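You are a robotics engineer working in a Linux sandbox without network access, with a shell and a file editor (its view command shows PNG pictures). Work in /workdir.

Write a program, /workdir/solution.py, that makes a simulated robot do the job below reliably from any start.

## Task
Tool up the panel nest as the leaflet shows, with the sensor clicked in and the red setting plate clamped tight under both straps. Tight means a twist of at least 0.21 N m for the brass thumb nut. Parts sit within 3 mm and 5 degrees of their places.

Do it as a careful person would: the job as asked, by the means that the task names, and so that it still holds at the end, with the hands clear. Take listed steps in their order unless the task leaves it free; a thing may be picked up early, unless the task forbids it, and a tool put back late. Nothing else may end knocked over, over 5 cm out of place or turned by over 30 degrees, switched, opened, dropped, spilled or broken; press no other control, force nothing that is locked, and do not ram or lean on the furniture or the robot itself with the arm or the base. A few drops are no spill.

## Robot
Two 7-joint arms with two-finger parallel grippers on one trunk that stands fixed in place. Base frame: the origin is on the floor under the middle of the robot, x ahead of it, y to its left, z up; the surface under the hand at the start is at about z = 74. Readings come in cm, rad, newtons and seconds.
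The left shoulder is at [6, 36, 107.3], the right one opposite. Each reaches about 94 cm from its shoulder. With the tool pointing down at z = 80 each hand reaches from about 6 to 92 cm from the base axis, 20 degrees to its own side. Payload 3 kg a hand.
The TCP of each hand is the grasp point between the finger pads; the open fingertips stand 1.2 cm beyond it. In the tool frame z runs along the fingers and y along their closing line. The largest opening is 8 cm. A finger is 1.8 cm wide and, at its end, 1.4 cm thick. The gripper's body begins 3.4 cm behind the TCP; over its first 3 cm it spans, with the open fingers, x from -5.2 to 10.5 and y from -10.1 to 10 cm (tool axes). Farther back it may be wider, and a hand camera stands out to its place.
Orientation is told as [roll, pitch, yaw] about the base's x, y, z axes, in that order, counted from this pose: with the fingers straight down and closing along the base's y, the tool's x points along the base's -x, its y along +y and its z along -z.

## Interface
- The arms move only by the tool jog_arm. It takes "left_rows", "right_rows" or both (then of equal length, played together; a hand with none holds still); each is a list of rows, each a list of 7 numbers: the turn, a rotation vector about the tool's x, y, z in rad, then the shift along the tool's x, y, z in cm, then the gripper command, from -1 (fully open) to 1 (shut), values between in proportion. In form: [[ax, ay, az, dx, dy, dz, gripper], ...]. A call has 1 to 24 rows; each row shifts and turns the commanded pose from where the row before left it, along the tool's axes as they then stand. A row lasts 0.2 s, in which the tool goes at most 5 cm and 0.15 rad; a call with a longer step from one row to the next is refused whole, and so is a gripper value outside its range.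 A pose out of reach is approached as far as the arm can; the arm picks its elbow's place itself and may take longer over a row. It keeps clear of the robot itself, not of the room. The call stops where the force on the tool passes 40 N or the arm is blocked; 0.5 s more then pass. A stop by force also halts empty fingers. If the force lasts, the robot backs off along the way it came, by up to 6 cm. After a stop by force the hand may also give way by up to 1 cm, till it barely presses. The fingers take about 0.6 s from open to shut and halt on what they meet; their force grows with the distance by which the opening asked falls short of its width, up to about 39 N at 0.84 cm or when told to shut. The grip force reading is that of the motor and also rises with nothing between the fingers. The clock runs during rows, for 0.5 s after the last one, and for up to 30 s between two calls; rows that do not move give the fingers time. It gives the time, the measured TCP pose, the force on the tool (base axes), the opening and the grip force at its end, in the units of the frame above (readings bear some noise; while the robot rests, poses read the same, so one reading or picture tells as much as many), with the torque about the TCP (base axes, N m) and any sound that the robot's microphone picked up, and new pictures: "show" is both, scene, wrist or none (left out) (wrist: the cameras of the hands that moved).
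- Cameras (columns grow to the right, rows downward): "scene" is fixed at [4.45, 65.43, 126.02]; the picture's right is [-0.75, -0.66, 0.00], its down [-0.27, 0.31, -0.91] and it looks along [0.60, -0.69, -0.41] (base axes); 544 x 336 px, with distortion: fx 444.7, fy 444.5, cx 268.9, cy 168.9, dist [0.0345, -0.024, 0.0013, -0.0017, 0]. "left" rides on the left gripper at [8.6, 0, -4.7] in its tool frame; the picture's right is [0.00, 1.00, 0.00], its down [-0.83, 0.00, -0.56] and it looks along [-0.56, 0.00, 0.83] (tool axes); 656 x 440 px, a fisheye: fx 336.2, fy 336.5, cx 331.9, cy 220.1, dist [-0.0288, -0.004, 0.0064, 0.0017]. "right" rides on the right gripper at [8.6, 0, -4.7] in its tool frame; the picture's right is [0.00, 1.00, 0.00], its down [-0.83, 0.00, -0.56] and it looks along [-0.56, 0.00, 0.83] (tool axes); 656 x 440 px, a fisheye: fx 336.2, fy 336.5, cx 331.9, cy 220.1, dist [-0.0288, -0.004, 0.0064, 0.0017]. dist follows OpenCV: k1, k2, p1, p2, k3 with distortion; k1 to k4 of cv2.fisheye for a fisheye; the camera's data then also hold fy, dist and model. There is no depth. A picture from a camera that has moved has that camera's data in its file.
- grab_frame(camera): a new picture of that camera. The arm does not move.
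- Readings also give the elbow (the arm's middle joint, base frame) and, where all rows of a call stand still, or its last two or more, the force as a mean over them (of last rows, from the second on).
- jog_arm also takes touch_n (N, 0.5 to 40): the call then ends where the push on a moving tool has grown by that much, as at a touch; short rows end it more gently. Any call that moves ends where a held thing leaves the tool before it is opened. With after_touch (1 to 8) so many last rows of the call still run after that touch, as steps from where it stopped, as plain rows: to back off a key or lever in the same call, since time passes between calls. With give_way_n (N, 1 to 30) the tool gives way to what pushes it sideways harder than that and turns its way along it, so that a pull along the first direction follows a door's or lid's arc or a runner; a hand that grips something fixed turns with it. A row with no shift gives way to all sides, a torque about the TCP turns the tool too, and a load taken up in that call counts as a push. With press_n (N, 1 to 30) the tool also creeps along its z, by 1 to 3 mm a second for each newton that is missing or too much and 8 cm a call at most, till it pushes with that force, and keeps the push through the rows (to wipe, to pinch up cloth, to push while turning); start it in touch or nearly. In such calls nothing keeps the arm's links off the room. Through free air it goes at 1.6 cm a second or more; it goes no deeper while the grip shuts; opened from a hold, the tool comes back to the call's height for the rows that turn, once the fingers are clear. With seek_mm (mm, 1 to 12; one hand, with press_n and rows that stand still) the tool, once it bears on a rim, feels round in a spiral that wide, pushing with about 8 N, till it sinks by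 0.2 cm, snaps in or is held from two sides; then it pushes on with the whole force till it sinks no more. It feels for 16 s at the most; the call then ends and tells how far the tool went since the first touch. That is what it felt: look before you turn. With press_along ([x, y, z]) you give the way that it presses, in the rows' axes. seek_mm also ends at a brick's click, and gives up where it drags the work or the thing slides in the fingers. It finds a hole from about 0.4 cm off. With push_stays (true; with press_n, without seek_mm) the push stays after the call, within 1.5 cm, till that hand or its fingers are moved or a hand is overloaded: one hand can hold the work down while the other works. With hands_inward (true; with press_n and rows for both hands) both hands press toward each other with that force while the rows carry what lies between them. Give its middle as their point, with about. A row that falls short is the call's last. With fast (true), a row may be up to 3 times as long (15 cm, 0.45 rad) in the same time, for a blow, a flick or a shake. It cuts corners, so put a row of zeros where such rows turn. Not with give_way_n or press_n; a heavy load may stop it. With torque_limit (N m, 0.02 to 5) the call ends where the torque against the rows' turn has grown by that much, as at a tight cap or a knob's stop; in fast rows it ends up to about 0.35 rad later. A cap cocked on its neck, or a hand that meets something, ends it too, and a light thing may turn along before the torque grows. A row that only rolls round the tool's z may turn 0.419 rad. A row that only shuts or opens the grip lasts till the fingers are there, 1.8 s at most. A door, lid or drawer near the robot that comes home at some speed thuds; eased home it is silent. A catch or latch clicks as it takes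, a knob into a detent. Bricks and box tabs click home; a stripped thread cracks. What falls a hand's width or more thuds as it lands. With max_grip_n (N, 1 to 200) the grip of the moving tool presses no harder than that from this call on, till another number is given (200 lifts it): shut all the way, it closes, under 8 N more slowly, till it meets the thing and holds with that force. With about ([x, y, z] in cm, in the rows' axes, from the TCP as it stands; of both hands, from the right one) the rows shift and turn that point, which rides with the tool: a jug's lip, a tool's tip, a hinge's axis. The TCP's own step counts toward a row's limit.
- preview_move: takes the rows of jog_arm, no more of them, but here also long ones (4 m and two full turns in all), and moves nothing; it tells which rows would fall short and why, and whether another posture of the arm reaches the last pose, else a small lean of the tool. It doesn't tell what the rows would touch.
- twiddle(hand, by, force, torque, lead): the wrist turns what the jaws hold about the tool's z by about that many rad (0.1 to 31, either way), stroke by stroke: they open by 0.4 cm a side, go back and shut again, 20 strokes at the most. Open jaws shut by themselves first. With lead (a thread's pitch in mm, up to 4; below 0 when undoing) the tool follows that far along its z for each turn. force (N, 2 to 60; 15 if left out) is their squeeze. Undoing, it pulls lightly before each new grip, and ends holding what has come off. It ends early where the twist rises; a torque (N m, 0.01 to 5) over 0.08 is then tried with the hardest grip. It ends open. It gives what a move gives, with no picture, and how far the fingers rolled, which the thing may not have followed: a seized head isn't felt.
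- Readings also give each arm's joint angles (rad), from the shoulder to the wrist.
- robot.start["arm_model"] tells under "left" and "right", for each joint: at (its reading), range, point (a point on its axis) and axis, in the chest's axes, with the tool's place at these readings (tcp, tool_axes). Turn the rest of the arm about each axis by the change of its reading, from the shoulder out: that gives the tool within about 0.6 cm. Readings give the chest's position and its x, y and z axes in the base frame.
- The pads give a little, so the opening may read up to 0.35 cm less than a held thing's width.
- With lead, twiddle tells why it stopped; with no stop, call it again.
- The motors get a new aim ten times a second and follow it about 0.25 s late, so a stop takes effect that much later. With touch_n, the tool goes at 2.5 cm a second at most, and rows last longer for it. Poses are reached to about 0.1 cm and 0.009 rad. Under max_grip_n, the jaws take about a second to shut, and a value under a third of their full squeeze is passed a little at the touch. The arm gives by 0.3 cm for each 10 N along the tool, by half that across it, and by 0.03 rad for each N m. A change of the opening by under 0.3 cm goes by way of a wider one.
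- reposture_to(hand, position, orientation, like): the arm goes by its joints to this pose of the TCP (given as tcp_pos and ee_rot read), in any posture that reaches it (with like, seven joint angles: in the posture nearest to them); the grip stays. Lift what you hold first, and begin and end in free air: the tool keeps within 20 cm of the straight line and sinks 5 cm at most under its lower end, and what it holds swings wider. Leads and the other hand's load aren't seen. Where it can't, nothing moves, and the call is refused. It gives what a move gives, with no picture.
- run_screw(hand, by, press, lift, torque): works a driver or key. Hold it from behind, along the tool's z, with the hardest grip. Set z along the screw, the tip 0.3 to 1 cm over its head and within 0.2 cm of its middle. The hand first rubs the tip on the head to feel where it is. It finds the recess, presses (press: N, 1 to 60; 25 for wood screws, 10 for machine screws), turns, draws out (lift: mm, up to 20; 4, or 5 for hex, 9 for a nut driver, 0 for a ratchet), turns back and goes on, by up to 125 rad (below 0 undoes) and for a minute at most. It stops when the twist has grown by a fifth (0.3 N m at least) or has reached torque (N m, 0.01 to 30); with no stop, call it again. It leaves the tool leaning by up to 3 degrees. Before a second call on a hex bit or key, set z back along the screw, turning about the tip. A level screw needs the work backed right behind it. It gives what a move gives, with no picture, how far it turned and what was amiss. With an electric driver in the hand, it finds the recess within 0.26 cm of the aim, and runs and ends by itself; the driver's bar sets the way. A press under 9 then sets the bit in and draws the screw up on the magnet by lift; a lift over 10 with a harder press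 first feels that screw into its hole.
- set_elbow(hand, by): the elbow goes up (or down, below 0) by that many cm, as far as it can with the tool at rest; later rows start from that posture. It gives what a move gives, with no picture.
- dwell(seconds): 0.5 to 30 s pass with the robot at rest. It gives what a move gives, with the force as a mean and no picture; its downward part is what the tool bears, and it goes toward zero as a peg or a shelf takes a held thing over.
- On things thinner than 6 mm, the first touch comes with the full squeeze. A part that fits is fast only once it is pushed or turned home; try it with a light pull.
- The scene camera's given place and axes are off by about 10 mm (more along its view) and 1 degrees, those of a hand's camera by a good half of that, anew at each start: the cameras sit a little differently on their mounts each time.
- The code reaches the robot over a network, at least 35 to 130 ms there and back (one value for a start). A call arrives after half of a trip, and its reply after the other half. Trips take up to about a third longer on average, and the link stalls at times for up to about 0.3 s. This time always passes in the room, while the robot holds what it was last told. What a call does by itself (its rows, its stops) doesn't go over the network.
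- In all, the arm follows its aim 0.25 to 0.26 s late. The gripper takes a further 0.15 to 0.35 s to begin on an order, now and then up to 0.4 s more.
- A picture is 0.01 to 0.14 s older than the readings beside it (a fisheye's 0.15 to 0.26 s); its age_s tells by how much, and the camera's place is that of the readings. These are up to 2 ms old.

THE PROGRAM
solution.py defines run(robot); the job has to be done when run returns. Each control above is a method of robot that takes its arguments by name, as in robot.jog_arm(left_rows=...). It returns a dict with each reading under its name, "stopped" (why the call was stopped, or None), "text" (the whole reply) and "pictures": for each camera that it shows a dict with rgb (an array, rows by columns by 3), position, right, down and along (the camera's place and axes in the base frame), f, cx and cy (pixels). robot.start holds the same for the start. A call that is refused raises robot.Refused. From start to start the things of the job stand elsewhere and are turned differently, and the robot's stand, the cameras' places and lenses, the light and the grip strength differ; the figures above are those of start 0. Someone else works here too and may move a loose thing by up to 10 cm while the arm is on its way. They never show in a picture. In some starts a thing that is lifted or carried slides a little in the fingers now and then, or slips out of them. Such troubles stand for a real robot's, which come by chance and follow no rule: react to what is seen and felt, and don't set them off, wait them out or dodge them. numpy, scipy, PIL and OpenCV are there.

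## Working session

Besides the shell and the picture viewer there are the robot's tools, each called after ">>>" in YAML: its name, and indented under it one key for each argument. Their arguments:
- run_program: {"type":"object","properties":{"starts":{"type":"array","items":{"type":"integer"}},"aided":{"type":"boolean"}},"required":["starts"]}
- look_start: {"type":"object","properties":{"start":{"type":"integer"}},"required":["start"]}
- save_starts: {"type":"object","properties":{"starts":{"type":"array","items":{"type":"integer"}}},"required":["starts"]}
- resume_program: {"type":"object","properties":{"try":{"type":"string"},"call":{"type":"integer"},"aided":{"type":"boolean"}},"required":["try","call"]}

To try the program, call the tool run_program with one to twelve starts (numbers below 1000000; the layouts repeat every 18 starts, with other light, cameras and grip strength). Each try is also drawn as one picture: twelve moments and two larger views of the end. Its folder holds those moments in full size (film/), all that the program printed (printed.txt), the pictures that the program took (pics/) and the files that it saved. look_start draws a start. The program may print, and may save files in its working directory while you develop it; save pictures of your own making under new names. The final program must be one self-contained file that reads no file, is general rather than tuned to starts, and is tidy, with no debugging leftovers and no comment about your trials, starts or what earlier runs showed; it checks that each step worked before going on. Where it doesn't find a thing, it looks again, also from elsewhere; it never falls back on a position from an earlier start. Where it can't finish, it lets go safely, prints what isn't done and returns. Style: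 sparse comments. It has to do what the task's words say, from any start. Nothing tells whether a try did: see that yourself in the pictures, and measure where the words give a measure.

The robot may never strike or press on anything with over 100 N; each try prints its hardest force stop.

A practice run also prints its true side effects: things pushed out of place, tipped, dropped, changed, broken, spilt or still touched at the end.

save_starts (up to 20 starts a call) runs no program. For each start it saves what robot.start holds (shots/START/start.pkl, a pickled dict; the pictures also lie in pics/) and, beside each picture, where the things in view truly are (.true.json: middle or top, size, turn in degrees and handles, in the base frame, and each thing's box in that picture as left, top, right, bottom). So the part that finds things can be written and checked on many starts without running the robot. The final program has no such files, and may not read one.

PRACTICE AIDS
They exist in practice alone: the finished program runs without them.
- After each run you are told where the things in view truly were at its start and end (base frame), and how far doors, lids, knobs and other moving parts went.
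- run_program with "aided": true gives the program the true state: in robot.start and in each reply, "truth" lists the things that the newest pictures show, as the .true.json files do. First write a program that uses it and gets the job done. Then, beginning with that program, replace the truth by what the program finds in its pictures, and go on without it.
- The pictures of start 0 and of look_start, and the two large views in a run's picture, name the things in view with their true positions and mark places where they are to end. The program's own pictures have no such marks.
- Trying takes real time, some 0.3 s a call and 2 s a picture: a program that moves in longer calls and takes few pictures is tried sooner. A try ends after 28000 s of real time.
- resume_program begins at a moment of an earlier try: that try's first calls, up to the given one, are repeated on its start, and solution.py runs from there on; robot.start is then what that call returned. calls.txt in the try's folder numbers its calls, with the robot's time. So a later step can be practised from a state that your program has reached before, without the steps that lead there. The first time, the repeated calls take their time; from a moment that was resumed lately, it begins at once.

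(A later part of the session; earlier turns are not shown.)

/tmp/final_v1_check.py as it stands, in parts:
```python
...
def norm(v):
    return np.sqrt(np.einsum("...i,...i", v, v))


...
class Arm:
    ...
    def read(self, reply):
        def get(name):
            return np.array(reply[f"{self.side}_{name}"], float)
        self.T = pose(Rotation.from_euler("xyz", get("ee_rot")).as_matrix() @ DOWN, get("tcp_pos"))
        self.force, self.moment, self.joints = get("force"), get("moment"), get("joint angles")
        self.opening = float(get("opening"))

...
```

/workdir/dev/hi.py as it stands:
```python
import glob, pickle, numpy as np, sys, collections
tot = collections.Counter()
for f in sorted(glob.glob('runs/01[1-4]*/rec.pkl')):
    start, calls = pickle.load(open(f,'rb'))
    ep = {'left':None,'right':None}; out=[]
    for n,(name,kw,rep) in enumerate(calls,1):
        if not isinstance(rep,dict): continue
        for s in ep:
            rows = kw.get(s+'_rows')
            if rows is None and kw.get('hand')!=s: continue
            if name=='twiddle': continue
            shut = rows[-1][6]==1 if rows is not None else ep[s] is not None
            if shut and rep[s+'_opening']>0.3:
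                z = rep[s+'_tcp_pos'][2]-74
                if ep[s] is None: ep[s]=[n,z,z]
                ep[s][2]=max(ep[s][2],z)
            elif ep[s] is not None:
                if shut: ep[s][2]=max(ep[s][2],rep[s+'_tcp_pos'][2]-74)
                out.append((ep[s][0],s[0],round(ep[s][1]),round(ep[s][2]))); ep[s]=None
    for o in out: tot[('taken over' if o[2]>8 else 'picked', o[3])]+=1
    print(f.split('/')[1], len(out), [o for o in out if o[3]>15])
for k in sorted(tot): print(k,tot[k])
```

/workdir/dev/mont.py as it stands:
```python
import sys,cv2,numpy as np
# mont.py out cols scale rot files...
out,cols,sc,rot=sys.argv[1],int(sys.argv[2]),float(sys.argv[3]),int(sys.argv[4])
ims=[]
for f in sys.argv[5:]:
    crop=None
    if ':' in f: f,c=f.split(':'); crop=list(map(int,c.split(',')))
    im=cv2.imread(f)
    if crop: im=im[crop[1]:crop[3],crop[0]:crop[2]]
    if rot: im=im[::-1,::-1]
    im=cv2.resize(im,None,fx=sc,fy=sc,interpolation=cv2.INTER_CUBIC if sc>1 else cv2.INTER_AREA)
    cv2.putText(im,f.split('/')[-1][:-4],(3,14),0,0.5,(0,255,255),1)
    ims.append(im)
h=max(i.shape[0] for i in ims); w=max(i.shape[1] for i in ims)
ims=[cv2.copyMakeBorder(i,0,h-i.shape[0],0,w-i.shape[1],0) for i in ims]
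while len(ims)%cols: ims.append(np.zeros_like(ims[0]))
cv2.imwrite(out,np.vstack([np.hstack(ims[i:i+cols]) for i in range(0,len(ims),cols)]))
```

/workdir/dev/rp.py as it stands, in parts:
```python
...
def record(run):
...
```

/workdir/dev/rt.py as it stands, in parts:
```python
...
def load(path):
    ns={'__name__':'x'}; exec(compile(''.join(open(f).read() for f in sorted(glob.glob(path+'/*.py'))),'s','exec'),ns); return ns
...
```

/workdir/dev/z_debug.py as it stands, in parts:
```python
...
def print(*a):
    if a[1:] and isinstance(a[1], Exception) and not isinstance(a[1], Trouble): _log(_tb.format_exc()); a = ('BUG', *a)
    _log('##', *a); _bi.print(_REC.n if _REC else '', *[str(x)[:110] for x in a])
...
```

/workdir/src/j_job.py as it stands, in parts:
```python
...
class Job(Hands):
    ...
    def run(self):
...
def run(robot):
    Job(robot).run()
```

>>> run_program:
  starts: [1028,1029,1031,1033,1034,1035,1036,1037,1038,1039,1040,1043]

```text
start 1028: the program ran to its end; ended at 1394 s after 570 calls; force stops 0; side effects: none; picture: runs/022_start1028/film.png
truly, at the start (base frame, cm): lifter shoe middle [36.6, 27.5, 75.2], turned -23.0 degrees; corner locator middle [72.4, 26.3, 75.4], turned 11.0 degrees; lifter shoe middle [74.8, 34.0, 75.2], turned -38.0 degrees; corner locator middle [72.0, 19.4, 75.4], turned -26.0 degrees; lifter shoe middle [49.0, 6.9, 75.2], turned -12.0 degrees; corner locator middle [51.8, 41.4, 75.4], turned 23.0 degrees; lifter shoe middle [85.0, 29.3, 75.2], turned -101.0 degrees; corner locator middle [71.3, 11.7, 75.4], turned 132.0 degrees; setting plate middle [68.7, -24.6, 75.7], turned -95.0 degrees; clamp riser middle [50.4, 12.3, 75.1], turned 166.0 degrees; strap clamp middle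 [70.7, -49.5, 74.5], turned -147.0 degrees; clamp riser middle [47.1, -27.1, 75.1], turned 62.0 degrees; strap clamp middle [58.0, -30.3, 74.5], turned -19.0 degrees; gloss sensor middle [41.5, 32.2, 75.0], turned 116.0 degrees; brass thumb nut middle [71.1, -14.7, 74.9], turned 177.0 degrees; brass thumb nut middle [48.2, -21.5, 74.9], turned 113.0 degrees
truly, at the end (base frame, cm): lifter shoe middle [58.0, 3.4, 76.0], turned -25.0 degrees; corner locator middle [64.3, -5.7, 76.5], turned -90.0 degrees; lifter shoe middle [62.0, -3.4, 76.0], turned -54.0 degrees; corner locator middle [64.3, 5.8, 76.5], turned 0.0 degrees; lifter shoe middle [62.0, 3.4, 76.0], turned -48.0 degrees; corner locator middle [55.7, -5.7, 76.5], turned -180.0 degrees; lifter shoe middle [58.0, -3.4, 76.0], turned -178.0 degrees; corner locator middle [55.7, 5.8, 76.6], turned 90.0 degrees; setting plate middle [60.0, 0.1, 78.8], turned -91.0 degrees; clamp riser middle [60.0, 9.5, 77.1], turned -112.0 degrees; strap clamp middle [60.0, 7.9, 78.6], turned 90.0 degrees; clamp riser middle [60.0, -9.5, 77.1], turned 95.0 degrees; strap clamp middle [60.1, -7.8, 78.6], turned -90.0 degrees; gloss sensor middle [60.0, 0.0, 76.0], turned 121.0 degrees; brass thumb nut middle [60.0, 9.5, 80.0], turned 162.0 degrees; brass thumb nut middle [60.0, -9.5, 80.0], turned 108.0 degrees
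477 Setback: the thumb nut is no longer where it was
570 The nest is tooled up and clamped.

start 1029: the program ran to its end; ended at 1366 s after 585 calls; force stops 0; side effects: none; picture: runs/022_start1029/film.png
truly, at the start (base frame, cm): lifter shoe middle [39.2, 24.9, 75.2], turned 117.0 degrees; corner locator middle [46.2, 25.7, 75.4], turned 15.0 degrees; lifter shoe middle [73.9, 31.4, 75.2], turned -34.0 degrees; corner locator middle [44.3, 16.4, 75.4], turned 3.0 degrees; lifter shoe middle [45.5, 31.8, 75.2], turned -125.0 degrees; corner locator middle [74.8, 24.1, 75.4], turned -5.0 degrees; lifter shoe middle [47.0, -11.2, 75.2], turned 66.0 degrees; corner locator middle [70.6, 6.0, 75.4], turned 150.0 degrees; setting plate middle [75.4, -33.6, 75.7], turned -29.0 degrees; clamp riser middle [44.4, 2.7, 75.1], turned -30.0 degrees; strap clamp middle [56.5, -47.9, 74.5], turned 140.0 degrees; clamp riser middle [45.7, -25.1, 75.1], turned 75.0 degrees; strap clamp middle [70.8, -52.6, 74.5], turned 177.0 degrees; gloss sensor middle [71.1, -9.8, 75.0], turned -42.0 degrees; brass thumb nut middle [58.9, -29.4, 74.9], turned 85.0 degrees; brass thumb nut middle [77.0, -45.1, 74.9], turned -14.0 degrees
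truly, at the end (base frame, cm): lifter shoe middle [58.0, -13.4, 76.0], turned 104.0 degrees; corner locator middle [55.8, -4.2, 76.5], turned 90.0 degrees; lifter shoe middle [62.0, -13.4, 76.0], turned -18.0 degrees; corner locator middle [64.3, -4.3, 76.5], turned 0.0 degrees; lifter shoe middle [62.0, -6.6, 76.0], turned -37.0 degrees; corner locator middle [64.2, -15.8, 76.5], turned -90.0 degrees; lifter shoe middle [58.0, -6.6, 76.0], turned 29.0 degrees; corner locator middle [55.7, -15.7, 76.5], turned 180.0 degrees; setting plate middle [60.0, -10.0, 78.8], turned -90.0 degrees; clamp riser middle [60.0, -0.5, 77.1], turned 90.0 degrees; strap clamp middle [59.9, -2.1, 78.6], turned 90.0 degrees; clamp riser middle [60.0, -19.5, 77.1], turned 125.0 degrees; strap clamp middle [60.0, -18.0, 78.6], turned -91.0 degrees; gloss sensor middle [60.0, -10.0, 76.0], turned -60.0 degrees; brass thumb nut middle [60.0, -0.5, 80.0], turned 54.0 degrees; brass thumb nut middle [60.0, -19.5, 80.0], turned -36.0 degrees
463 Setback: the thumb nut is no longer where it was
585 The nest is tooled up and clamped.

start 1031: the program ran to its end; ended at 1548 s after 665 calls; force stops 0; side effects: none; picture: runs/022_start1031/film.png
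truly, at the start (base frame, cm): lifter shoe middle [69.9, 26.1, 75.1], turned -127.0 degrees; corner locator middle [82.9, -2.2, 75.4], turned 25.0 degrees; lifter shoe middle [48.3, 4.8, 75.2], turned 2.0 degrees; corner locator middle [53.6, 18.0, 75.4], turned -84.0 degrees; lifter shoe middle [84.0, 8.7, 75.2], turned -1.0 degrees; corner locator middle [80.9, 1.4, 75.4], turned -171.0 degrees; lifter shoe middle [58.5, -11.7, 75.2], turned 116.0 degrees; corner locator middle [81.6, -11.3, 75.4], turned 111.0 degrees; setting plate middle [74.7, -31.6, 75.7], turned 177.0 degrees; clamp riser middle [59.1, -46.3, 75.1], turned -16.0 degrees; strap clamp middle [71.5, -52.0, 74.5], turned -121.0 degrees; clamp riser middle [58.0, -17.4, 75.1], turned -165.0 degrees; strap clamp middle [91.5, -38.3, 74.5], turned 79.0 degrees; gloss sensor middle [83.3, 27.2, 75.0], turned 63.0 degrees; brass thumb nut middle [59.8, -25.8, 74.9], turned -126.0 degrees; brass thumb nut middle [81.0, -59.9, 74.9], turned 133.0 degrees
truly, at the end (base frame, cm): lifter shoe middle [68.0, -13.4, 76.0], turned 104.0 degrees; corner locator middle [74.3, -15.8, 76.5], turned -90.0 degrees; lifter shoe middle [72.0, -6.6, 76.0], turned 97.0 degrees; corner locator middle [74.3, -4.2, 76.5], turned 0.0 degrees; lifter shoe middle [72.0, -13.4, 76.0], turned -10.0 degrees; corner locator middle [65.7, -15.8, 76.5], turned 180.0 degrees; lifter shoe middle [68.0, -6.6, 76.0], turned 95.0 degrees; corner locator middle [65.8, -4.2, 76.5], turned 90.0 degrees; setting plate middle [70.0, -10.0, 78.8], turned -90.0 degrees; clamp riser middle [70.0, -19.5, 77.1], turned -13.0 degrees; strap clamp middle [70.0, -17.8, 78.6], turned -89.0 degrees; clamp riser middle [70.0, -0.5, 77.1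], turned -166.0 degrees; strap clamp middle [70.0, -2.2, 78.6], turned 90.0 degrees; gloss sensor middle [70.0, -10.0, 76.0], turned 47.0 degrees; brass thumb nut middle [70.0, -0.5, 80.0], turned -156.0 degrees; brass thumb nut middle [70.0, -19.5, 80.0], turned 107.0 degrees
47 Setback: the sensor is no longer where it was
402 Setback: the setting plate slipped out of the fingers
665 The nest is tooled up and clamped.

start 1033: the program ran to its end; ended at 1411 s after 595 calls; force stops 0; side effects: none; picture: runs/022_start1033/film.png
truly, at the start (base frame, cm): lifter shoe middle [63.9, 9.1, 75.1], turned 10.0 degrees; corner locator middle [74.9, 39.8, 75.4], turned 100.0 degrees; lifter shoe middle [51.3, 11.2, 75.2], turned 162.0 degrees; corner locator middle [82.8, 14.6, 75.4], turned -15.0 degrees; lifter shoe middle [73.4, -0.4, 75.2], turned -103.0 degrees; corner locator middle [49.6, -10.2, 75.4], turned 32.0 degrees; lifter shoe middle [47.5, 18.3, 75.2], turned 165.0 degrees; corner locator middle [50.2, 2.1, 75.4], turned -155.0 degrees; setting plate middle [74.7, -28.1, 75.7], turned 122.0 degrees; clamp riser middle [82.6, -42.9, 75.1], turned -125.0 degrees; strap clamp middle [68.8, -40.8, 74.5], turned 150.0 degrees; clamp riser middle [57.2, -34.8, 75.1], turned 122.0 degrees; strap clamp middle [56.5, -48.6, 74.5], turned -70.0 degrees; gloss sensor middle [78.9, 6.0, 75.0], turned 30.0 degrees; brass thumb nut middle [77.3, -14.5, 74.9], turned -99.0 degrees; brass thumb nut middle [63.0, -27.2, 74.9], turned 129.0 degrees
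truly, at the end (base frame, cm): lifter shoe middle [67.0, -8.3, 76.0], turned -167.0 degrees; corner locator middle [60.8, -10.7, 76.5], turned 180.0 degrees; lifter shoe middle [67.0, -1.6, 76.0], turned -111.0 degrees; corner locator middle [60.7, 0.8, 76.5], turned 90.0 degrees; lifter shoe middle [63.0, -1.6, 76.0], turned -106.0 degrees; corner locator middle [69.3, 0.8, 76.5], turned 0.0 degrees; lifter shoe middle [63.0, -8.4, 76.0], turned 45.0 degrees; corner locator middle [69.3, -10.7, 76.5], turned -90.0 degrees; setting plate middle [65.0, -4.9, 78.8], turned 90.0 degrees; clamp riser middle [65.0, -14.4, 77.1], turned -171.0 degrees; strap clamp middle [65.0, 2.9, 78.6], turned 91.0 degrees; clamp riser middle [65.0, 4.6, 77.1], turned -119.0 degrees; strap clamp middle [65.0, -12.9, 78.6], turned -90.0 degrees; gloss sensor middle [65.0, -5.0, 76.0], turned 22.0 degrees; brass thumb nut middle [65.0, 4.5, 80.0], turned -118.0 degrees; brass thumb nut middle [65.0, -14.5, 80.0], turned 107.0 degrees
595 The nest is tooled up and clamped.

start 1034: the program ran to its end; ended at 1435 s after 597 calls; force stops 0; side effects: none; picture: runs/022_start1034/film.png
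truly, at the start (base frame, cm): lifter shoe middle [54.4, 35.5, 75.2], turned -101.0 degrees; corner locator middle [61.3, 9.6, 75.4], turned 3.0 degrees; lifter shoe middle [71.0, 0.2, 75.2], turned 4.0 degrees; corner locator middle [74.7, 22.3, 75.4], turned -103.0 degrees; lifter shoe middle [60.6, 13.5, 75.2], turned -55.0 degrees; corner locator middle [52.1, 6.9, 75.4], turned -27.0 degrees; lifter shoe middle [49.5, 11.8, 75.2], turned 64.0 degrees; corner locator middle [61.1, 28.1, 75.4], turned -25.0 degrees; setting plate middle [75.5, -61.4, 75.7], turned -154.0 degrees; clamp riser middle [58.0, -40.9, 75.1], turned -161.0 degrees; strap clamp middle [48.1, -24.1, 74.5], turned -54.0 degrees; clamp riser middle [59.8, -51.4, 75.1], turned 149.0 degrees; strap clamp middle [61.7, -27.9, 74.5], turned 51.0 degrees; gloss sensor middle [67.7, 4.4, 75.0], turned 6.0 degrees; brass thumb nut middle [63.5, -37.2, 74.9], turned -96.0 degrees; brass thumb nut middle [88.8, -30.3, 74.9], turned 38.0 degrees
truly, at the end (base frame, cm): lifter shoe middle [62.0, -13.4, 76.0], turned -98.0 degrees; corner locator middle [64.3, -15.8, 76.5], turned -90.0 degrees; lifter shoe middle [62.0, -6.6, 76.0], turned 44.0 degrees; corner locator middle [55.7, -15.7, 76.5], turned -180.0 degrees; lifter shoe middle [58.0, -13.4, 76.0], turned -56.0 degrees; corner locator middle [64.3, -4.2, 76.5], turned 0.0 degrees; lifter shoe middle [58.0, -6.6, 76.0], turned 101.0 degrees; corner locator middle [55.7, -4.2, 76.5], turned 90.0 degrees; setting plate middle [60.0, -9.9, 78.8], turned -90.0 degrees; clamp riser middle [60.0, -0.5, 77.1], turned 147.0 degrees; strap clamp middle [60.0, -17.8, 78.6], turned -90.0 degrees; clamp riser middle [59.9, -19.5, 77.1], turned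 153.0 degrees; strap clamp middle [60.0, -2.2, 78.6], turned 91.0 degrees; gloss sensor middle [60.0, -10.0, 76.0], turned 9.0 degrees; brass thumb nut middle [60.0, -0.5, 80.0], turned -114.0 degrees; brass thumb nut middle [60.0, -19.5, 80.0], turned 24.0 degrees
310 Setback: the setting plate is no longer where it was
597 The nest is tooled up and clamped.

start 1035: the program ran to its end; ended at 1523 s after 658 calls; force stops 0; side effects: none; picture: runs/022_start1035/film.png
truly, at the start (base frame, cm): lifter shoe middle [43.5, -6.5, 75.2], turned -171.0 degrees; corner locator middle [43.3, 23.2, 75.4], turned -126.0 degrees; lifter shoe middle [76.8, -0.5, 75.2], turned -72.0 degrees; corner locator middle [84.1, 25.1, 75.4], turned -63.0 degrees; lifter shoe middle [39.2, 11.9, 75.2], turned 124.0 degrees; corner locator middle [78.0, 14.0, 75.4], turned -21.0 degrees; lifter shoe middle [60.5, 29.1, 75.1], turned -33.0 degrees; corner locator middle [78.8, 21.0, 75.4], turned 42.0 degrees; setting plate middle [73.1, -39.0, 75.7], turned 85.0 degrees; clamp riser middle [45.1, -25.5, 75.1], turned -67.0 degrees; strap clamp middle [46.9, -49.6, 74.5], turned -36.0 degrees; clamp riser middle [47.6, -6.4, 75.1], turned 157.0 degrees; strap clamp middle [68.6, -62.9, 74.5], turned 71.0 degrees; gloss sensor middle [72.5, -8.9, 75.0], turned -120.0 degrees; brass thumb nut middle [70.0, -3.8, 74.9], turned -44.0 degrees; brass thumb nut middle [60.2, -45.4, 74.9], turned -150.0 degrees
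truly, at the end (base frame, cm): lifter shoe middle [58.0, -6.6, 76.0], turned 153.0 degrees; corner locator middle [55.7, -15.7, 76.5], turned -180.0 degrees; lifter shoe middle [62.0, -6.6, 76.0], turned -66.0 degrees; corner locator middle [55.8, -4.2, 76.5], turned 90.0 degrees; lifter shoe middle [58.0, -13.4, 76.0], turned 135.0 degrees; corner locator middle [64.3, -4.2, 76.5], turned 0.0 degrees; lifter shoe middle [62.0, -13.4, 76.0], turned -8.0 degrees; corner locator middle [64.3, -15.7, 76.5], turned -90.0 degrees; setting plate middle [60.1, -10.0, 78.8], turned 90.0 degrees; clamp riser middle [60.0, -19.5, 77.1], turned -24.0 degrees; strap clamp middle [60.0, -17.8, 78.6], turned -90.0 degrees; clamp riser middle [60.0, -0.4, 77.1], turned -127.0 degrees; strap clamp middle [60.0, -2.1, 78.6], turned 91.0 degrees; gloss sensor middle [60.0, -10.0, 76.0], turned -141.0 degrees; brass thumb nut middle [60.0, -0.5, 80.0], turned -81.0 degrees; brass thumb nut middle [60.0, -19.5, 80.0], turned -178.0 degrees
251 Setback: the corner locator slipped out of the fingers
502 Setback: the strap clamp slipped out of the fingers
658 The nest is tooled up and clamped.

start 1036: the program ran to its end; ended at 1436 s after 595 calls; force stops 0; side effects: none; picture: runs/022_start1036/film.png
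truly, at the start (base frame, cm): lifter shoe middle [72.8, 34.5, 75.1], turned -78.0 degrees; corner locator middle [44.1, 35.6, 75.4], turned 116.0 degrees; lifter shoe middle [40.6, 28.4, 75.2], turned -120.0 degrees; corner locator middle [74.3, 29.8, 75.4], turned 89.0 degrees; lifter shoe middle [48.3, 11.3, 75.2], turned 92.0 degrees; corner locator middle [45.0, 46.5, 75.4], turned -173.0 degrees; lifter shoe middle [62.0, 37.1, 75.2], turned -155.0 degrees; corner locator middle [49.1, 4.3, 75.4], turned 115.0 degrees; setting plate middle [67.0, -12.0, 75.7], turned -90.0 degrees; clamp riser middle [59.5, -5.3, 75.1], turned -161.0 degrees; strap clamp middle [44.3, -24.6, 74.5], turned -31.0 degrees; clamp riser middle [58.8, -15.9, 75.1], turned 140.0 degrees; strap clamp middle [74.8, -33.6, 74.5], turned -50.0 degrees; gloss sensor middle [46.9, 18.3, 75.0], turned -32.0 degrees; brass thumb nut middle [75.6, -19.9, 74.9], turned 98.0 degrees; brass thumb nut middle [74.7, 6.7, 74.9], turned -150.0 degrees
truly, at the end (base frame, cm): corner locator middle [64.3, 4.3, 76.5], turned -90.0 degrees; corner locator middle [64.3, 15.7, 76.5], turned 0.0 degrees; corner locator middle [55.7, 4.3, 76.5], turned -180.0 degrees; corner locator middle [55.7, 15.7, 76.5], turned 90.0 degrees; setting plate middle [60.0, 10.0, 78.8], turned -90.0 degrees; clamp riser middle [60.0, 19.5, 77.1], turned -174.0 degrees; strap clamp middle [60.0, 18.0, 78.6], turned 90.0 degrees; clamp riser middle [60.0, 0.6, 77.1], turned -141.0 degrees; strap clamp middle [59.9, 2.1, 78.6], turned -89.0 degrees; brass thumb nut middle [60.0, 0.5, 80.0], turned 68.0 degrees; brass thumb nut middle [60.0, 19.5, 80.0], turned 176.0 degrees
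381 Setback: the clamp riser is no longer where it was
595 The nest is tooled up and clamped.

start 1037: the program ran to its end; ended at 1534 s after 615 calls; force stops 0; side effects: none; picture: runs/022_start1037/film.png
truly, at the start (base frame, cm): lifter shoe middle [55.5, 36.1, 75.2], turned 33.0 degrees; corner locator middle [61.9, 18.0, 74.8], turned -70.0 degrees; lifter shoe middle [87.7, 38.9, 75.2], turned -29.0 degrees; corner locator middle [49.7, 15.3, 75.4], turned 92.0 degrees; lifter shoe middle [80.3, 7.7, 75.2], turned -174.0 degrees; corner locator middle [80.0, -0.5, 75.4], turned 32.0 degrees; lifter shoe middle [58.9, -9.6, 75.2], turned -39.0 degrees; corner locator middle [84.9, -4.3, 75.4], turned 143.0 degrees; setting plate middle [80.2, -25.4, 75.7], turned -174.0 degrees; clamp riser middle [57.2, -4.1, 75.1], turned 107.0 degrees; strap clamp middle [74.2, -36.0, 74.5], turned 30.0 degrees; clamp riser middle [59.2, -18.4, 75.1], turned -37.0 degrees; strap clamp middle [64.8, -46.8, 74.5], turned 11.0 degrees; gloss sensor middle [83.8, 26.9, 75.0], turned 114.0 degrees; brass thumb nut middle [60.4, -35.9, 74.9], turned -19.0 degrees; brass thumb nut middle [92.1, -33.6, 74.9], turned -66.0 degrees
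truly, at the end (base frame, cm): lifter shoe middle [68.0, -8.4, 76.0], turned 85.0 degrees; corner locator middle [74.3, 0.8, 76.6], turned 0.0 degrees; lifter shoe middle [72.0, -8.4, 76.0], turned -103.0 degrees; corner locator middle [65.7, -10.7, 76.5], turned 180.0 degrees; lifter shoe middle [68.0, -1.6, 76.0], turned 177.0 degrees; corner locator middle [65.7, 0.8, 76.6], turned 90.0 degrees; lifter shoe middle [72.0, -1.6, 76.0], turned 46.0 degrees; corner locator middle [74.3, -10.8, 76.5], turned -90.0 degrees; setting plate middle [70.0, -4.9, 78.8], turned -90.0 degrees; clamp riser middle [70.0, 4.5, 77.1], turned 106.0 degrees; strap clamp middle [70.0, 3.0, 78.6], turned 89.0 degrees; clamp riser middle [70.0, -14.5, 77.1], turned -34.0 degrees; strap clamp middle [69.9, -12.9, 78.6], turned -90.0 degrees; gloss sensor middle [70.0, -5.0, 76.0], turned 81.0 degrees; brass thumb nut middle [70.0, 4.5, 80.0], turned -46.0 degrees; brass thumb nut middle [70.0, -14.5, 80.0], turned -95.0 degrees
46 Setback: the sensor is no longer where it was
615 The nest is tooled up and clamped.

start 1038: the program ran to its end; ended at 1514 s after 642 calls; force stops 0; side effects: none; picture: runs/022_start1038/film.png
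truly, at the start (base frame, cm): lifter shoe middle [73.4, 17.0, 75.2], turned -154.0 degrees; corner locator middle [44.9, 17.7, 75.4], turned -1.0 degrees; lifter shoe middle [58.8, 14.3, 75.1], turned 31.0 degrees; corner locator middle [72.6, 3.3, 75.4], turned 42.0 degrees; lifter shoe middle [66.8, 46.0, 75.2], turned 147.0 degrees; corner locator middle [79.5, 42.0, 75.4], turned -110.0 degrees; lifter shoe middle [57.5, 41.5, 75.2], turned -52.0 degrees; corner locator middle [49.9, 24.5, 75.4], turned 156.0 degrees; setting plate middle [57.2, -26.1, 75.7], turned 88.0 degrees; clamp riser middle [72.1, 12.9, 75.1], turned 52.0 degrees; strap clamp middle [70.2, -31.2, 74.5], turned 136.0 degrees; clamp riser middle [39.5, -17.6, 75.1], turned -123.0 degrees; strap clamp middle [73.0, -42.0, 74.5], turned 163.0 degrees; gloss sensor middle [74.2, 22.6, 75.0], turned 63.0 degrees; brass thumb nut middle [71.4, -12.1, 74.9], turned 59.0 degrees; brass thumb nut middle [50.1, -41.6, 74.9], turned 55.0 degrees
truly, at the end (base frame, cm): lifter shoe middle [58.0, -3.4, 76.0], turned 138.0 degrees; corner locator middle [64.2, -5.7, 76.5], turned -90.0 degrees; lifter shoe middle [62.0, -3.4, 76.0], turned 177.0 degrees; corner locator middle [64.2, 5.8, 76.5], turned -1.0 degrees; lifter shoe middle [58.0, 3.4, 76.0], turned 88.0 degrees; corner locator middle [55.7, 5.8, 76.5], turned 90.0 degrees; lifter shoe middle [62.0, 3.5, 76.0], turned -51.0 degrees; corner locator middle [55.7, -5.7, 76.5], turned -180.0 degrees; setting plate middle [60.0, 0.0, 78.8], turned 90.0 degrees; clamp riser middle [60.0, -9.4, 77.1], turned 120.0 degrees; strap clamp middle [60.0, 7.9, 78.6], turned 90.0 degrees; clamp riser middle [60.0, 9.5, 77.1], turned -50.0 degrees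; strap clamp middle [60.0, -7.8, 78.6], turned -90.0 degrees; gloss sensor middle [60.0, 0.0, 76.0], turned 82.0 degrees; brass thumb nut middle [60.0, 9.5, 80.0], turned 36.0 degrees; brass thumb nut middle [60.0, -9.5, 80.0], turned 31.0 degrees
132 Setback: the lifter shoe is no longer where it was
642 The nest is tooled up and clamped.

start 1039: the program ran to its end; ended at 1418 s after 576 calls; force stops 0; side effects: none; picture: runs/022_start1039/film.png
truly, at the start (base frame, cm): lifter shoe middle [51.0, 26.8, 75.2], turned 132.0 degrees; corner locator middle [75.0, 45.5, 75.7], turned 80.0 degrees; lifter shoe middle [60.1, 30.0, 75.2], turned 103.0 degrees; corner locator middle [51.3, 46.9, 75.4], turned 77.0 degrees; lifter shoe middle [78.6, 38.2, 75.1], turned -173.0 degrees; corner locator middle [80.1, 30.2, 75.4], turned 10.0 degrees; lifter shoe middle [89.7, 31.4, 75.2], turned -87.0 degrees; corner locator middle [79.7, 16.4, 75.4], turned -88.0 degrees; setting plate middle [75.1, -12.6, 75.7], turned 62.0 degrees; clamp riser middle [56.1, -28.4, 75.1], turned 180.0 degrees; strap clamp middle [90.1, -24.2, 74.5], turned -124.0 degrees; clamp riser middle [55.1, -11.6, 75.1], turned 124.0 degrees; strap clamp middle [54.7, -37.3, 74.5], turned 17.0 degrees; gloss sensor middle [80.2, 7.2, 75.0], turned -164.0 degrees; brass thumb nut middle [67.3, -47.8, 74.9], turned 132.0 degrees; brass thumb nut middle [84.1, -32.6, 74.9], turned 172.0 degrees
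truly, at the end (base frame, cm): corner locator middle [60.7, 10.8, 76.5], turned 90.0 degrees; corner locator middle [69.3, -0.8, 76.5], turned -90.0 degrees; corner locator middle [69.3, 10.7, 76.5], turned 0.0 degrees; corner locator middle [60.7, -0.8, 76.5], turned 180.0 degrees; setting plate middle [64.9, 4.9, 78.8], turned 90.0 degrees; clamp riser middle [65.0, -4.4, 77.1], turned -101.0 degrees; strap clamp middle [65.1, -2.9, 78.6], turned -91.0 degrees; clamp riser middle [65.0, 14.5, 77.1], turned -147.0 degrees; strap clamp middle [65.1, 12.9, 78.6], turned 90.0 degrees; brass thumb nut middle [65.0, -4.5, 80.0], turned 113.0 degrees; brass thumb nut middle [65.0, 14.5, 80.0], turned 145.0 degrees
576 The nest is tooled up and clamped.

start 1040: the program ran to its end; ended at 1638 s after 677 calls; force stops 0; side effects: none; picture: runs/022_start1040/film.png
truly, at the start (base frame, cm): lifter shoe middle [41.1, 14.1, 75.2], turned 1.0 degrees; corner locator middle [41.3, -1.1, 75.4], turned -152.0 degrees; lifter shoe middle [72.8, 4.8, 75.2], turned 80.0 degrees; corner locator middle [81.1, 16.7, 75.4], turned 65.0 degrees; lifter shoe middle [52.2, 6.0, 75.2], turned -48.0 degrees; corner locator middle [49.1, -11.3, 75.4], turned 123.0 degrees; lifter shoe middle [68.9, -3.7, 75.1], turned -178.0 degrees; corner locator middle [72.7, -2.3, 75.4], turned 88.0 degrees; setting plate middle [67.9, -34.9, 75.7], turned -93.0 degrees; clamp riser middle [68.5, -61.6, 75.1], turned 32.0 degrees; strap clamp middle [71.9, -53.5, 74.5], turned -109.0 degrees; clamp riser middle [44.2, -23.1, 75.1], turned 1.0 degrees; strap clamp middle [51.4, -42.7, 74.5], turned -176.0 degrees; gloss sensor middle [50.5, -16.4, 75.0], turned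 -6.0 degrees; brass thumb nut middle [42.6, -14.3, 74.9], turned 18.0 degrees; brass thumb nut middle [48.9, -49.6, 74.9], turned 37.0 degrees
truly, at the end (base frame, cm): lifter shoe middle [58.0, -18.3, 76.0], turned -54.0 degrees; corner locator middle [64.3, -20.7, 76.5], turned -90.0 degrees; lifter shoe middle [62.0, -11.6, 76.0], turned 20.0 degrees; corner locator middle [64.3, -9.2, 76.5], turned 0.0 degrees; lifter shoe middle [62.0, -18.4, 76.0], turned -49.0 degrees; corner locator middle [55.7, -20.7, 76.6], turned -180.0 degrees; lifter shoe middle [58.0, -11.5, 76.0], turned -53.0 degrees; corner locator middle [55.7, -9.2, 76.6], turned 90.0 degrees; setting plate middle [59.9, -14.9, 78.8], turned -90.0 degrees; clamp riser middle [60.0, -24.5, 77.1], turned 39.0 degrees; strap clamp middle [60.0, -7.0, 78.6], turned 90.0 degrees; clamp riser middle [60.0, -5.5, 77.1], turned 92.0 degrees; strap clamp middle [60.1, -22.9, 78.6], turned -90.0 degrees; gloss sensor middle [60.0, -15.0, 76.0], turned -30.0 degrees; brass thumb nut middle [60.0, -5.5, 80.0], turned -5.0 degrees; brass thumb nut middle [60.0, -24.5, 80.0], turned 13.0 degrees
226 Setback: the corner locator slipped out of the fingers
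354 Setback: the corner locator slipped out of the fingers
677 The nest is tooled up and clamped.

start 1043: the program ran to its end; ended at 1364 s after 561 calls; force stops 0; side effects: none; picture: runs/022_start1043/film.png
truly, at the start (base frame, cm): lifter shoe middle [46.6, 22.7, 75.2], turned 172.0 degrees; corner locator middle [71.5, 21.0, 75.4], turned 92.0 degrees; lifter shoe middle [76.3, 9.3, 75.2], turned -52.0 degrees; corner locator middle [73.2, 33.8, 75.4], turned -22.0 degrees; lifter shoe middle [54.2, 9.8, 75.2], turned 156.0 degrees; corner locator middle [54.9, 42.7, 75.4], turned 157.0 degrees; lifter shoe middle [47.4, 4.1, 75.2], turned 114.0 degrees; corner locator middle [38.6, 15.4, 75.4], turned -158.0 degrees; setting plate middle [49.0, -27.2, 75.7], turned 16.0 degrees; clamp riser middle [74.4, 0.2, 75.1], turned -35.0 degrees; strap clamp middle [73.1, -37.5, 74.5], turned 65.0 degrees; clamp riser middle [47.6, -3.1, 75.1], turned 81.0 degrees; strap clamp middle [64.6, -50.5, 74.5], turned -154.0 degrees; gloss sensor middle [68.6, -14.8, 75.0], turned -138.0 degrees; brass thumb nut middle [73.7, -8.8, 74.9], turned 78.0 degrees; brass thumb nut middle [67.1, -40.3, 74.9], turned -162.0 degrees
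truly, at the end (base frame, cm): lifter shoe middle [62.0, -8.4, 76.0], turned 130.0 degrees; corner locator middle [55.7, 0.7, 76.5], turned 90.0 degrees; lifter shoe middle [62.0, -1.6, 76.0], turned -39.0 degrees; corner locator middle [64.3, 0.8, 76.5], turned 0.0 degrees; lifter shoe middle [58.0, -8.4, 76.0], turned 150.0 degrees; corner locator middle [64.2, -10.7, 76.5], turned -90.0 degrees; lifter shoe middle [58.0, -1.6, 76.0], turned 30.0 degrees; corner locator middle [55.7, -10.7, 76.5], turned -180.0 degrees; setting plate middle [60.0, -5.0, 78.8], turned 90.0 degrees; clamp riser middle [60.0, 4.5, 77.1], turned 62.0 degrees; strap clamp middle [60.0, 2.9, 78.6], turned 90.0 degrees; clamp riser middle [60.0, -14.4, 77.1], turned 102.0 degrees; strap clamp middle [60.1, -12.9, 78.6], turned -90.0 degrees; gloss sensor middle [60.0, -5.0, 76.0], turned -109.0 degrees; brass thumb nut middle [60.0, 4.5, 80.0], turned 65.0 degrees; brass thumb nut middle [60.0, -14.5, 80.0], turned 172.0 degrees
448 Setback: the thumb nut is no longer where it was
561 The nest is tooled up and clamped.
```

```bash
cd /workdir; sed 's#runs/01\[1-4\]\*#runs/022*#' dev/hi.py > /tmp/hi.py; python /tmp/hi.py; python - <<'E'
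import glob,pickle,numpy as np,re
for f in sorted(glob.glob('runs/022*/rec.pkl')):
    s,c=pickle.load(open(f,'rb')); c=[x for x in c if isinstance(x[2],dict)]
    F=max(np.linalg.norm(r[a+'_force']) for _,_,r in c for a in('left','right'))
    heard=[(i,str(r['heard'])[:25]) for i,(_,_,r) in enumerate(c) if r.get('heard')]
    tw=[(k['torque'],re.findall(r'[\d.]+ N ?m',r['text'])[:2], bool(r['stopped'])) for n,k,r in c if n=='twiddle' and k['torque']>0.1]
    print(f[9:18],'Fmax %.0f'%F,heard,tw)
E
grep twiddle runs/022_start1036/log.txt | tail -2 | cut -c1-700
```

```text
022_start1028 16 []
022_start1029 16 []
022_start1031 20 []
022_start1033 17 []
022_start1034 16 []
022_start1035 20 []
022_start1036 17 []
022_start1037 18 []
022_start1038 19 []
022_start1039 17 []
022_start1040 21 []
022_start1043 16 []
('picked', 7) 48
('picked', 8) 1
('picked', 9) 44
('picked', 10) 58
('picked', 11) 41
('picked', 12) 4
('picked', 14) 4
('taken over', 10) 6
('taken over', 11) 6
('taken over', 14) 1
start1028 Fmax 8 [(63, 'snap')] [(0.38, [], True), (0.25, [], True), (0.38, [], True), (0.25, [], True)]
start1029 Fmax 5 [(62, 'snap')] [(0.38, [], True), (0.25, [], True), (0.38, [], True), (0.25, [], True)]
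start1031 Fmax 19 [(75, 'snap')] [(0.38, [], True), (0.25, [], True), (0.38, [], True), (0.25, [], True)]
start1033 Fmax 4 [(63, 'snap')] [(0.38, [], False), (0.25, [], True), (0.38, [], True), (0.25, [], True)]
start1034 Fmax 15 [(62, 'snap')] [(0.38, [], True), (0.25, [], True), (0.38, [], True), (0.25, [], True)]
start1035 Fmax 11 [(63, 'snap')] [(0.38, [], True), (0.25, [], True), (0.38, [], True), (0.25, [], True)]
start1036 Fmax 12 [(62, 'snap')] [(0.38, [], True), (0.25, [], True), (0.38, [], True), (0.25, [], True)]
start1037 Fmax 9 [(92, 'snap')] [(0.38, [], True), (0.25, [], True), (0.38, [], True), (0.25, [], True)]
start1038 Fmax 5 [(62, 'snap')] [(0.38, [], True), (0.25, [], True), (0.38, [], True), (0.25, [], True)]
start1039 Fmax 16 [(63, 'snap')] [(0.38, [], True), (0.25, [], True), (0.38, [], True), (0.25, [], True)]
start1040 Fmax 3 [(63, 'snap')] [(0.38, [], True), (0.25, [], False), (0.38, [], False), (0.25, [], True), (0.38, [], False), (0.25, [], True)]
start1043 Fmax 9 [(63, 'snap')] [(0.38, [], True), (0.25, [], True), (0.38, [], True), (0.25, [], True)]
587 1408s L twiddle {'by': 1.2, 'force': 60, 'torque': 0.38, 'lead': 1.25} [59.98  0.48 80.8 ] [ 0.    0.   -1.67] F [-0.  0. -0.] Mz -0.02 o 4.28 fingers rolled: 0.541|strokes: 2|stopped: the twist at the wrist rose to the torque asked for
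588 1421s L twiddle {'by': 0.7, 'force': 60, 'torque': 0.25, 'lead': 1.25} [59.99  0.52 80.81] [ 0.    0.   -1.69] F [-0.  1. -0.] Mz 0.01 o 4.15 fingers rolled: 0.017|strokes: 2|stopped: the twist at the wrist rose to the torque asked for
```

```bash
cd /workdir && python - <<'E'
# the last picture of each try that shows the nest from above before the plate goes on
import glob,cv2,numpy as np,subprocess
out=[]
for r in ('017_start1018','022_start1036','022_start1039'):
    fs=sorted(glob.glob(f'runs/{r}/pics/*.png')); best=[]
    for f in fs:
        im=cv2.imread(f).astype(float); b,g,rr=im.transpose(2,0,1)
        blue=((b>1.5*g)&(b>rr+30)).astype(np.uint8); n,l,st,ce=cv2.connectedComponentsWithStats(blue)
        big=[i for i in range(1,n) if st[i,4]>700]
        if len(big)==4:
            m=np.zeros(blue.shape,np.uint8); cv2.fillConvexPoly(m,cv2.convexHull(ce[big].astype(np.int32)),1)
            if ((rr>2*g)&(m>0)).sum()<500: best.append(f)
    print(r,best[-3:]); out.append(best[-1])
subprocess.run(['python','dev/mont.py','/tmp/m.png','3','0.8','0',*out])
E
```

```text
017_start1018 []Traceback (most recent call last):
  File "<stdin>", line 13, in <module>
IndexError: list index out of range
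```

View /tmp/m.png

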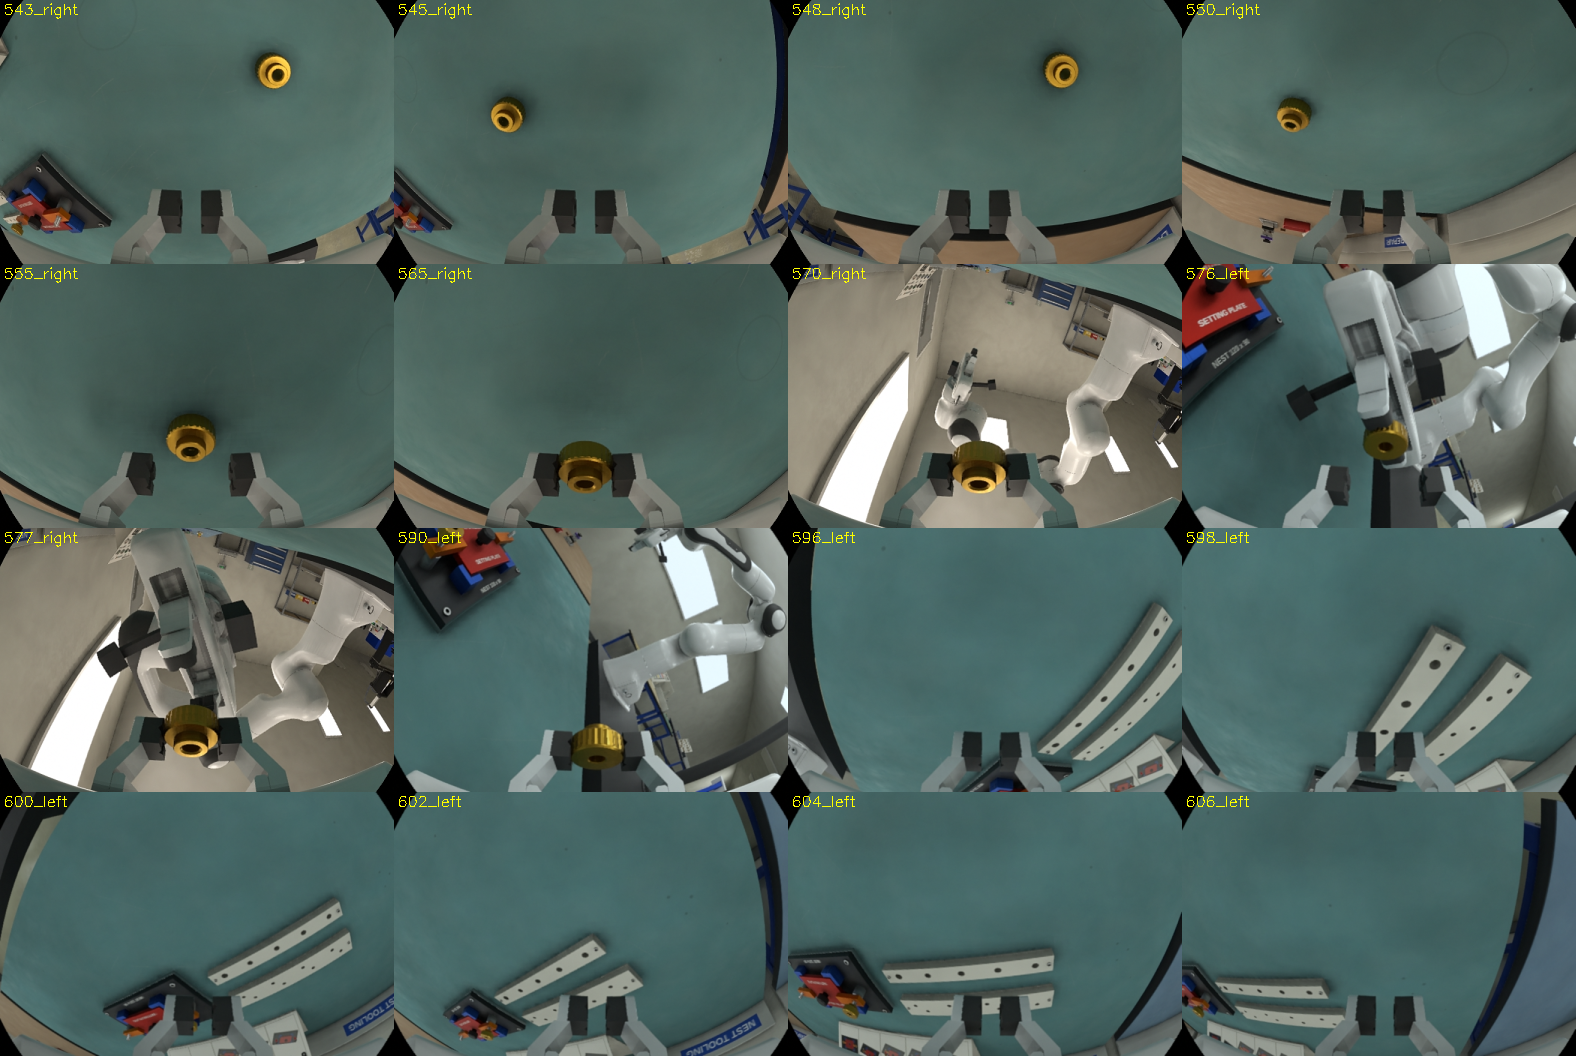

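```bash
cd /workdir && cat > dev/under.py <<'E'
# for each try, a late picture that shows the four locators with no plate between them
import glob,cv2,numpy as np,subprocess,sys
out=[]
for r in sys.argv[1:]:
    best=[]
    for f in sorted(glob.glob(f'runs/{r}/pics/*.png')):
        im=cv2.imread(f).astype(float); b,g,rr=im.transpose(2,0,1)
        blue=cv2.morphologyEx(((b>1.4*g)&(b>rr+15)).astype(np.uint8),cv2.MORPH_OPEN,np.ones((3,3))); n,l,st,ce=cv2.connectedComponentsWithStats(blue)
        big=[i for i in range(1,n) if st[i,4]>500]
        if len(big)==4:
            m=np.zeros(blue.shape,np.uint8); cv2.fillConvexPoly(m,cv2.convexHull(ce[big].astype(np.int32)),1)
            if ((rr>2*g)&(rr>60)&(m>0)).sum()<500: best.append(f)
    print(r,best[-3:]); out+=best[-1:]
subprocess.run(['python','dev/mont.py','/tmp/under.png','3','0.8','0',*out])
E
python dev/under.py 017_start1018 022_start1036 022_start1039
```

```text
017_start1018 ['runs/017_start1018/pics/000_left.png', 'runs/017_start1018/pics/124_left.png', 'runs/017_start1018/pics/359_left.png']
022_start1036 ['runs/022_start1036/pics/120_left.png', 'runs/022_start1036/pics/123_left.png', 'runs/022_start1036/pics/352_left.png']
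022_start1039 ['runs/022_start1039/pics/158_left.png', 'runs/022_start1039/pics/243_left.png', 'runs/022_start1039/pics/260_left.png']
```

```bash
cd /workdir && grep -n -A8 '> review' runs/022_start1039/log.txt | grep show | cut -c1-60; grep -n '> pick.*plate' runs/022_start1039/log.txt | cut -c1-80; python - <<'E'
import sys,subprocess; sys.path.insert(0,'dev'); import rp,re
s,c=rp.record('022_start1039'); L=open('runs/022_start1039/log.txt').read().split('\n')
i=next(i for i,l in enumerate(L) if l.startswith('> pick') and 'plate' in l); j=max(k for k in range(i) if L[k].startswith('> review'))
n=[int(l.split()[0]) for l in L[j:i] if "'show'" in l][0]
f=list(c[n-1][2]['pictures'].values())[0]['file']; print(f)
subprocess.run(['python','dev/mont.py','/tmp/under.png','3','0.8','0','runs/017_start1018/pics/359_left.png','runs/022_start1036/pics/352_left.png',f])
E
```

```text
83-69 151s L 1r {'show': 'wrist'} [64.46 -3.27 90.07] [ 0.  
85-71 154s L 1r {'show': 'wrist'} [68.44 12.1  88.13] [-0.  
89-73 156s L 1r {'show': 'wrist'} [60.61 22.38 84.96] [ 0.  
277-205 395s L 1r {'show': 'wrist'} [68.6 -2.5 89.9] [0.   0
279-207 397s L 1r {'show': 'wrist'} [64.35 12.81 88.14] [0. 
282-209 401s L 1r {'show': 'wrist'} [77.35  8.66 85.02] [ 0.
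432-315 602s L 1r {'show': 'wrist'} [57.36  1.65 89.93] [ 0.
434-317 605s L 1r {'show': 'wrist'} [72.87  5.4  88.1 ] [ 0.
437-319 608s L 1r {'show': 'wrist'} [ 67.5  -13.05  83.6 ] [
475-346 662s L 1r {'show': 'wrist'} [63.34 13.02 90.01] [0. 
477-348 664s L 1r {'show': 'wrist'} [63.92 -2.65 87.92] [-0.
480-350 667s L 1r {'show': 'wrist'} [52.28 -4.46 85.51] [-0.
558-406 764s R 1r {'show': 'wrist'} [73.11  6.63 89.94] [0. 
560-408 767s R 1r {'show': 'wrist'} [57.36  6.41 88.12] [0. 
563-410 772s R 1r {'show': 'wrist'} [ 89.7  -30.53  84.82] [
643-464 867s R 1r {'show': 'wrist'} [73.21  4.27 89.93] [ 0.
645-466 870s R 1r {'show': 'wrist'} [57.92  8.4  87.97] [0. 
648-468 876s R 1r {'show': 'wrist'} [ 85.28 -40.06  84.13] [
720-518 959s R 1r {'show': 'wrist'} [68.38 -2.6  89.97] [0. 
722-520 962s R 1r {'show': 'wrist'} [64.62 12.73 88.11] [0. 
769-560 1369s R 1r {'show': 'wrist'} [72.52  1.47 90.  ] [0.
771-562 1372s R 1r {'show': 'wrist'} [59.52 10.54 88.1 ] [0.
785-573 1411s R 1r {'show': 'wrist'} [69.3  -1.88 89.92] [0.
787-575 1414s R 1r {'show': 'wrist'} [63.64 12.53 88.12] [0.
443:> pick left setting plate[ 75.04 -12.6   74.41] t0 s0.83 G(p[ 0.13 -0.03  2.
/workdir/runs/022_start1039/pics/359_left.png
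```

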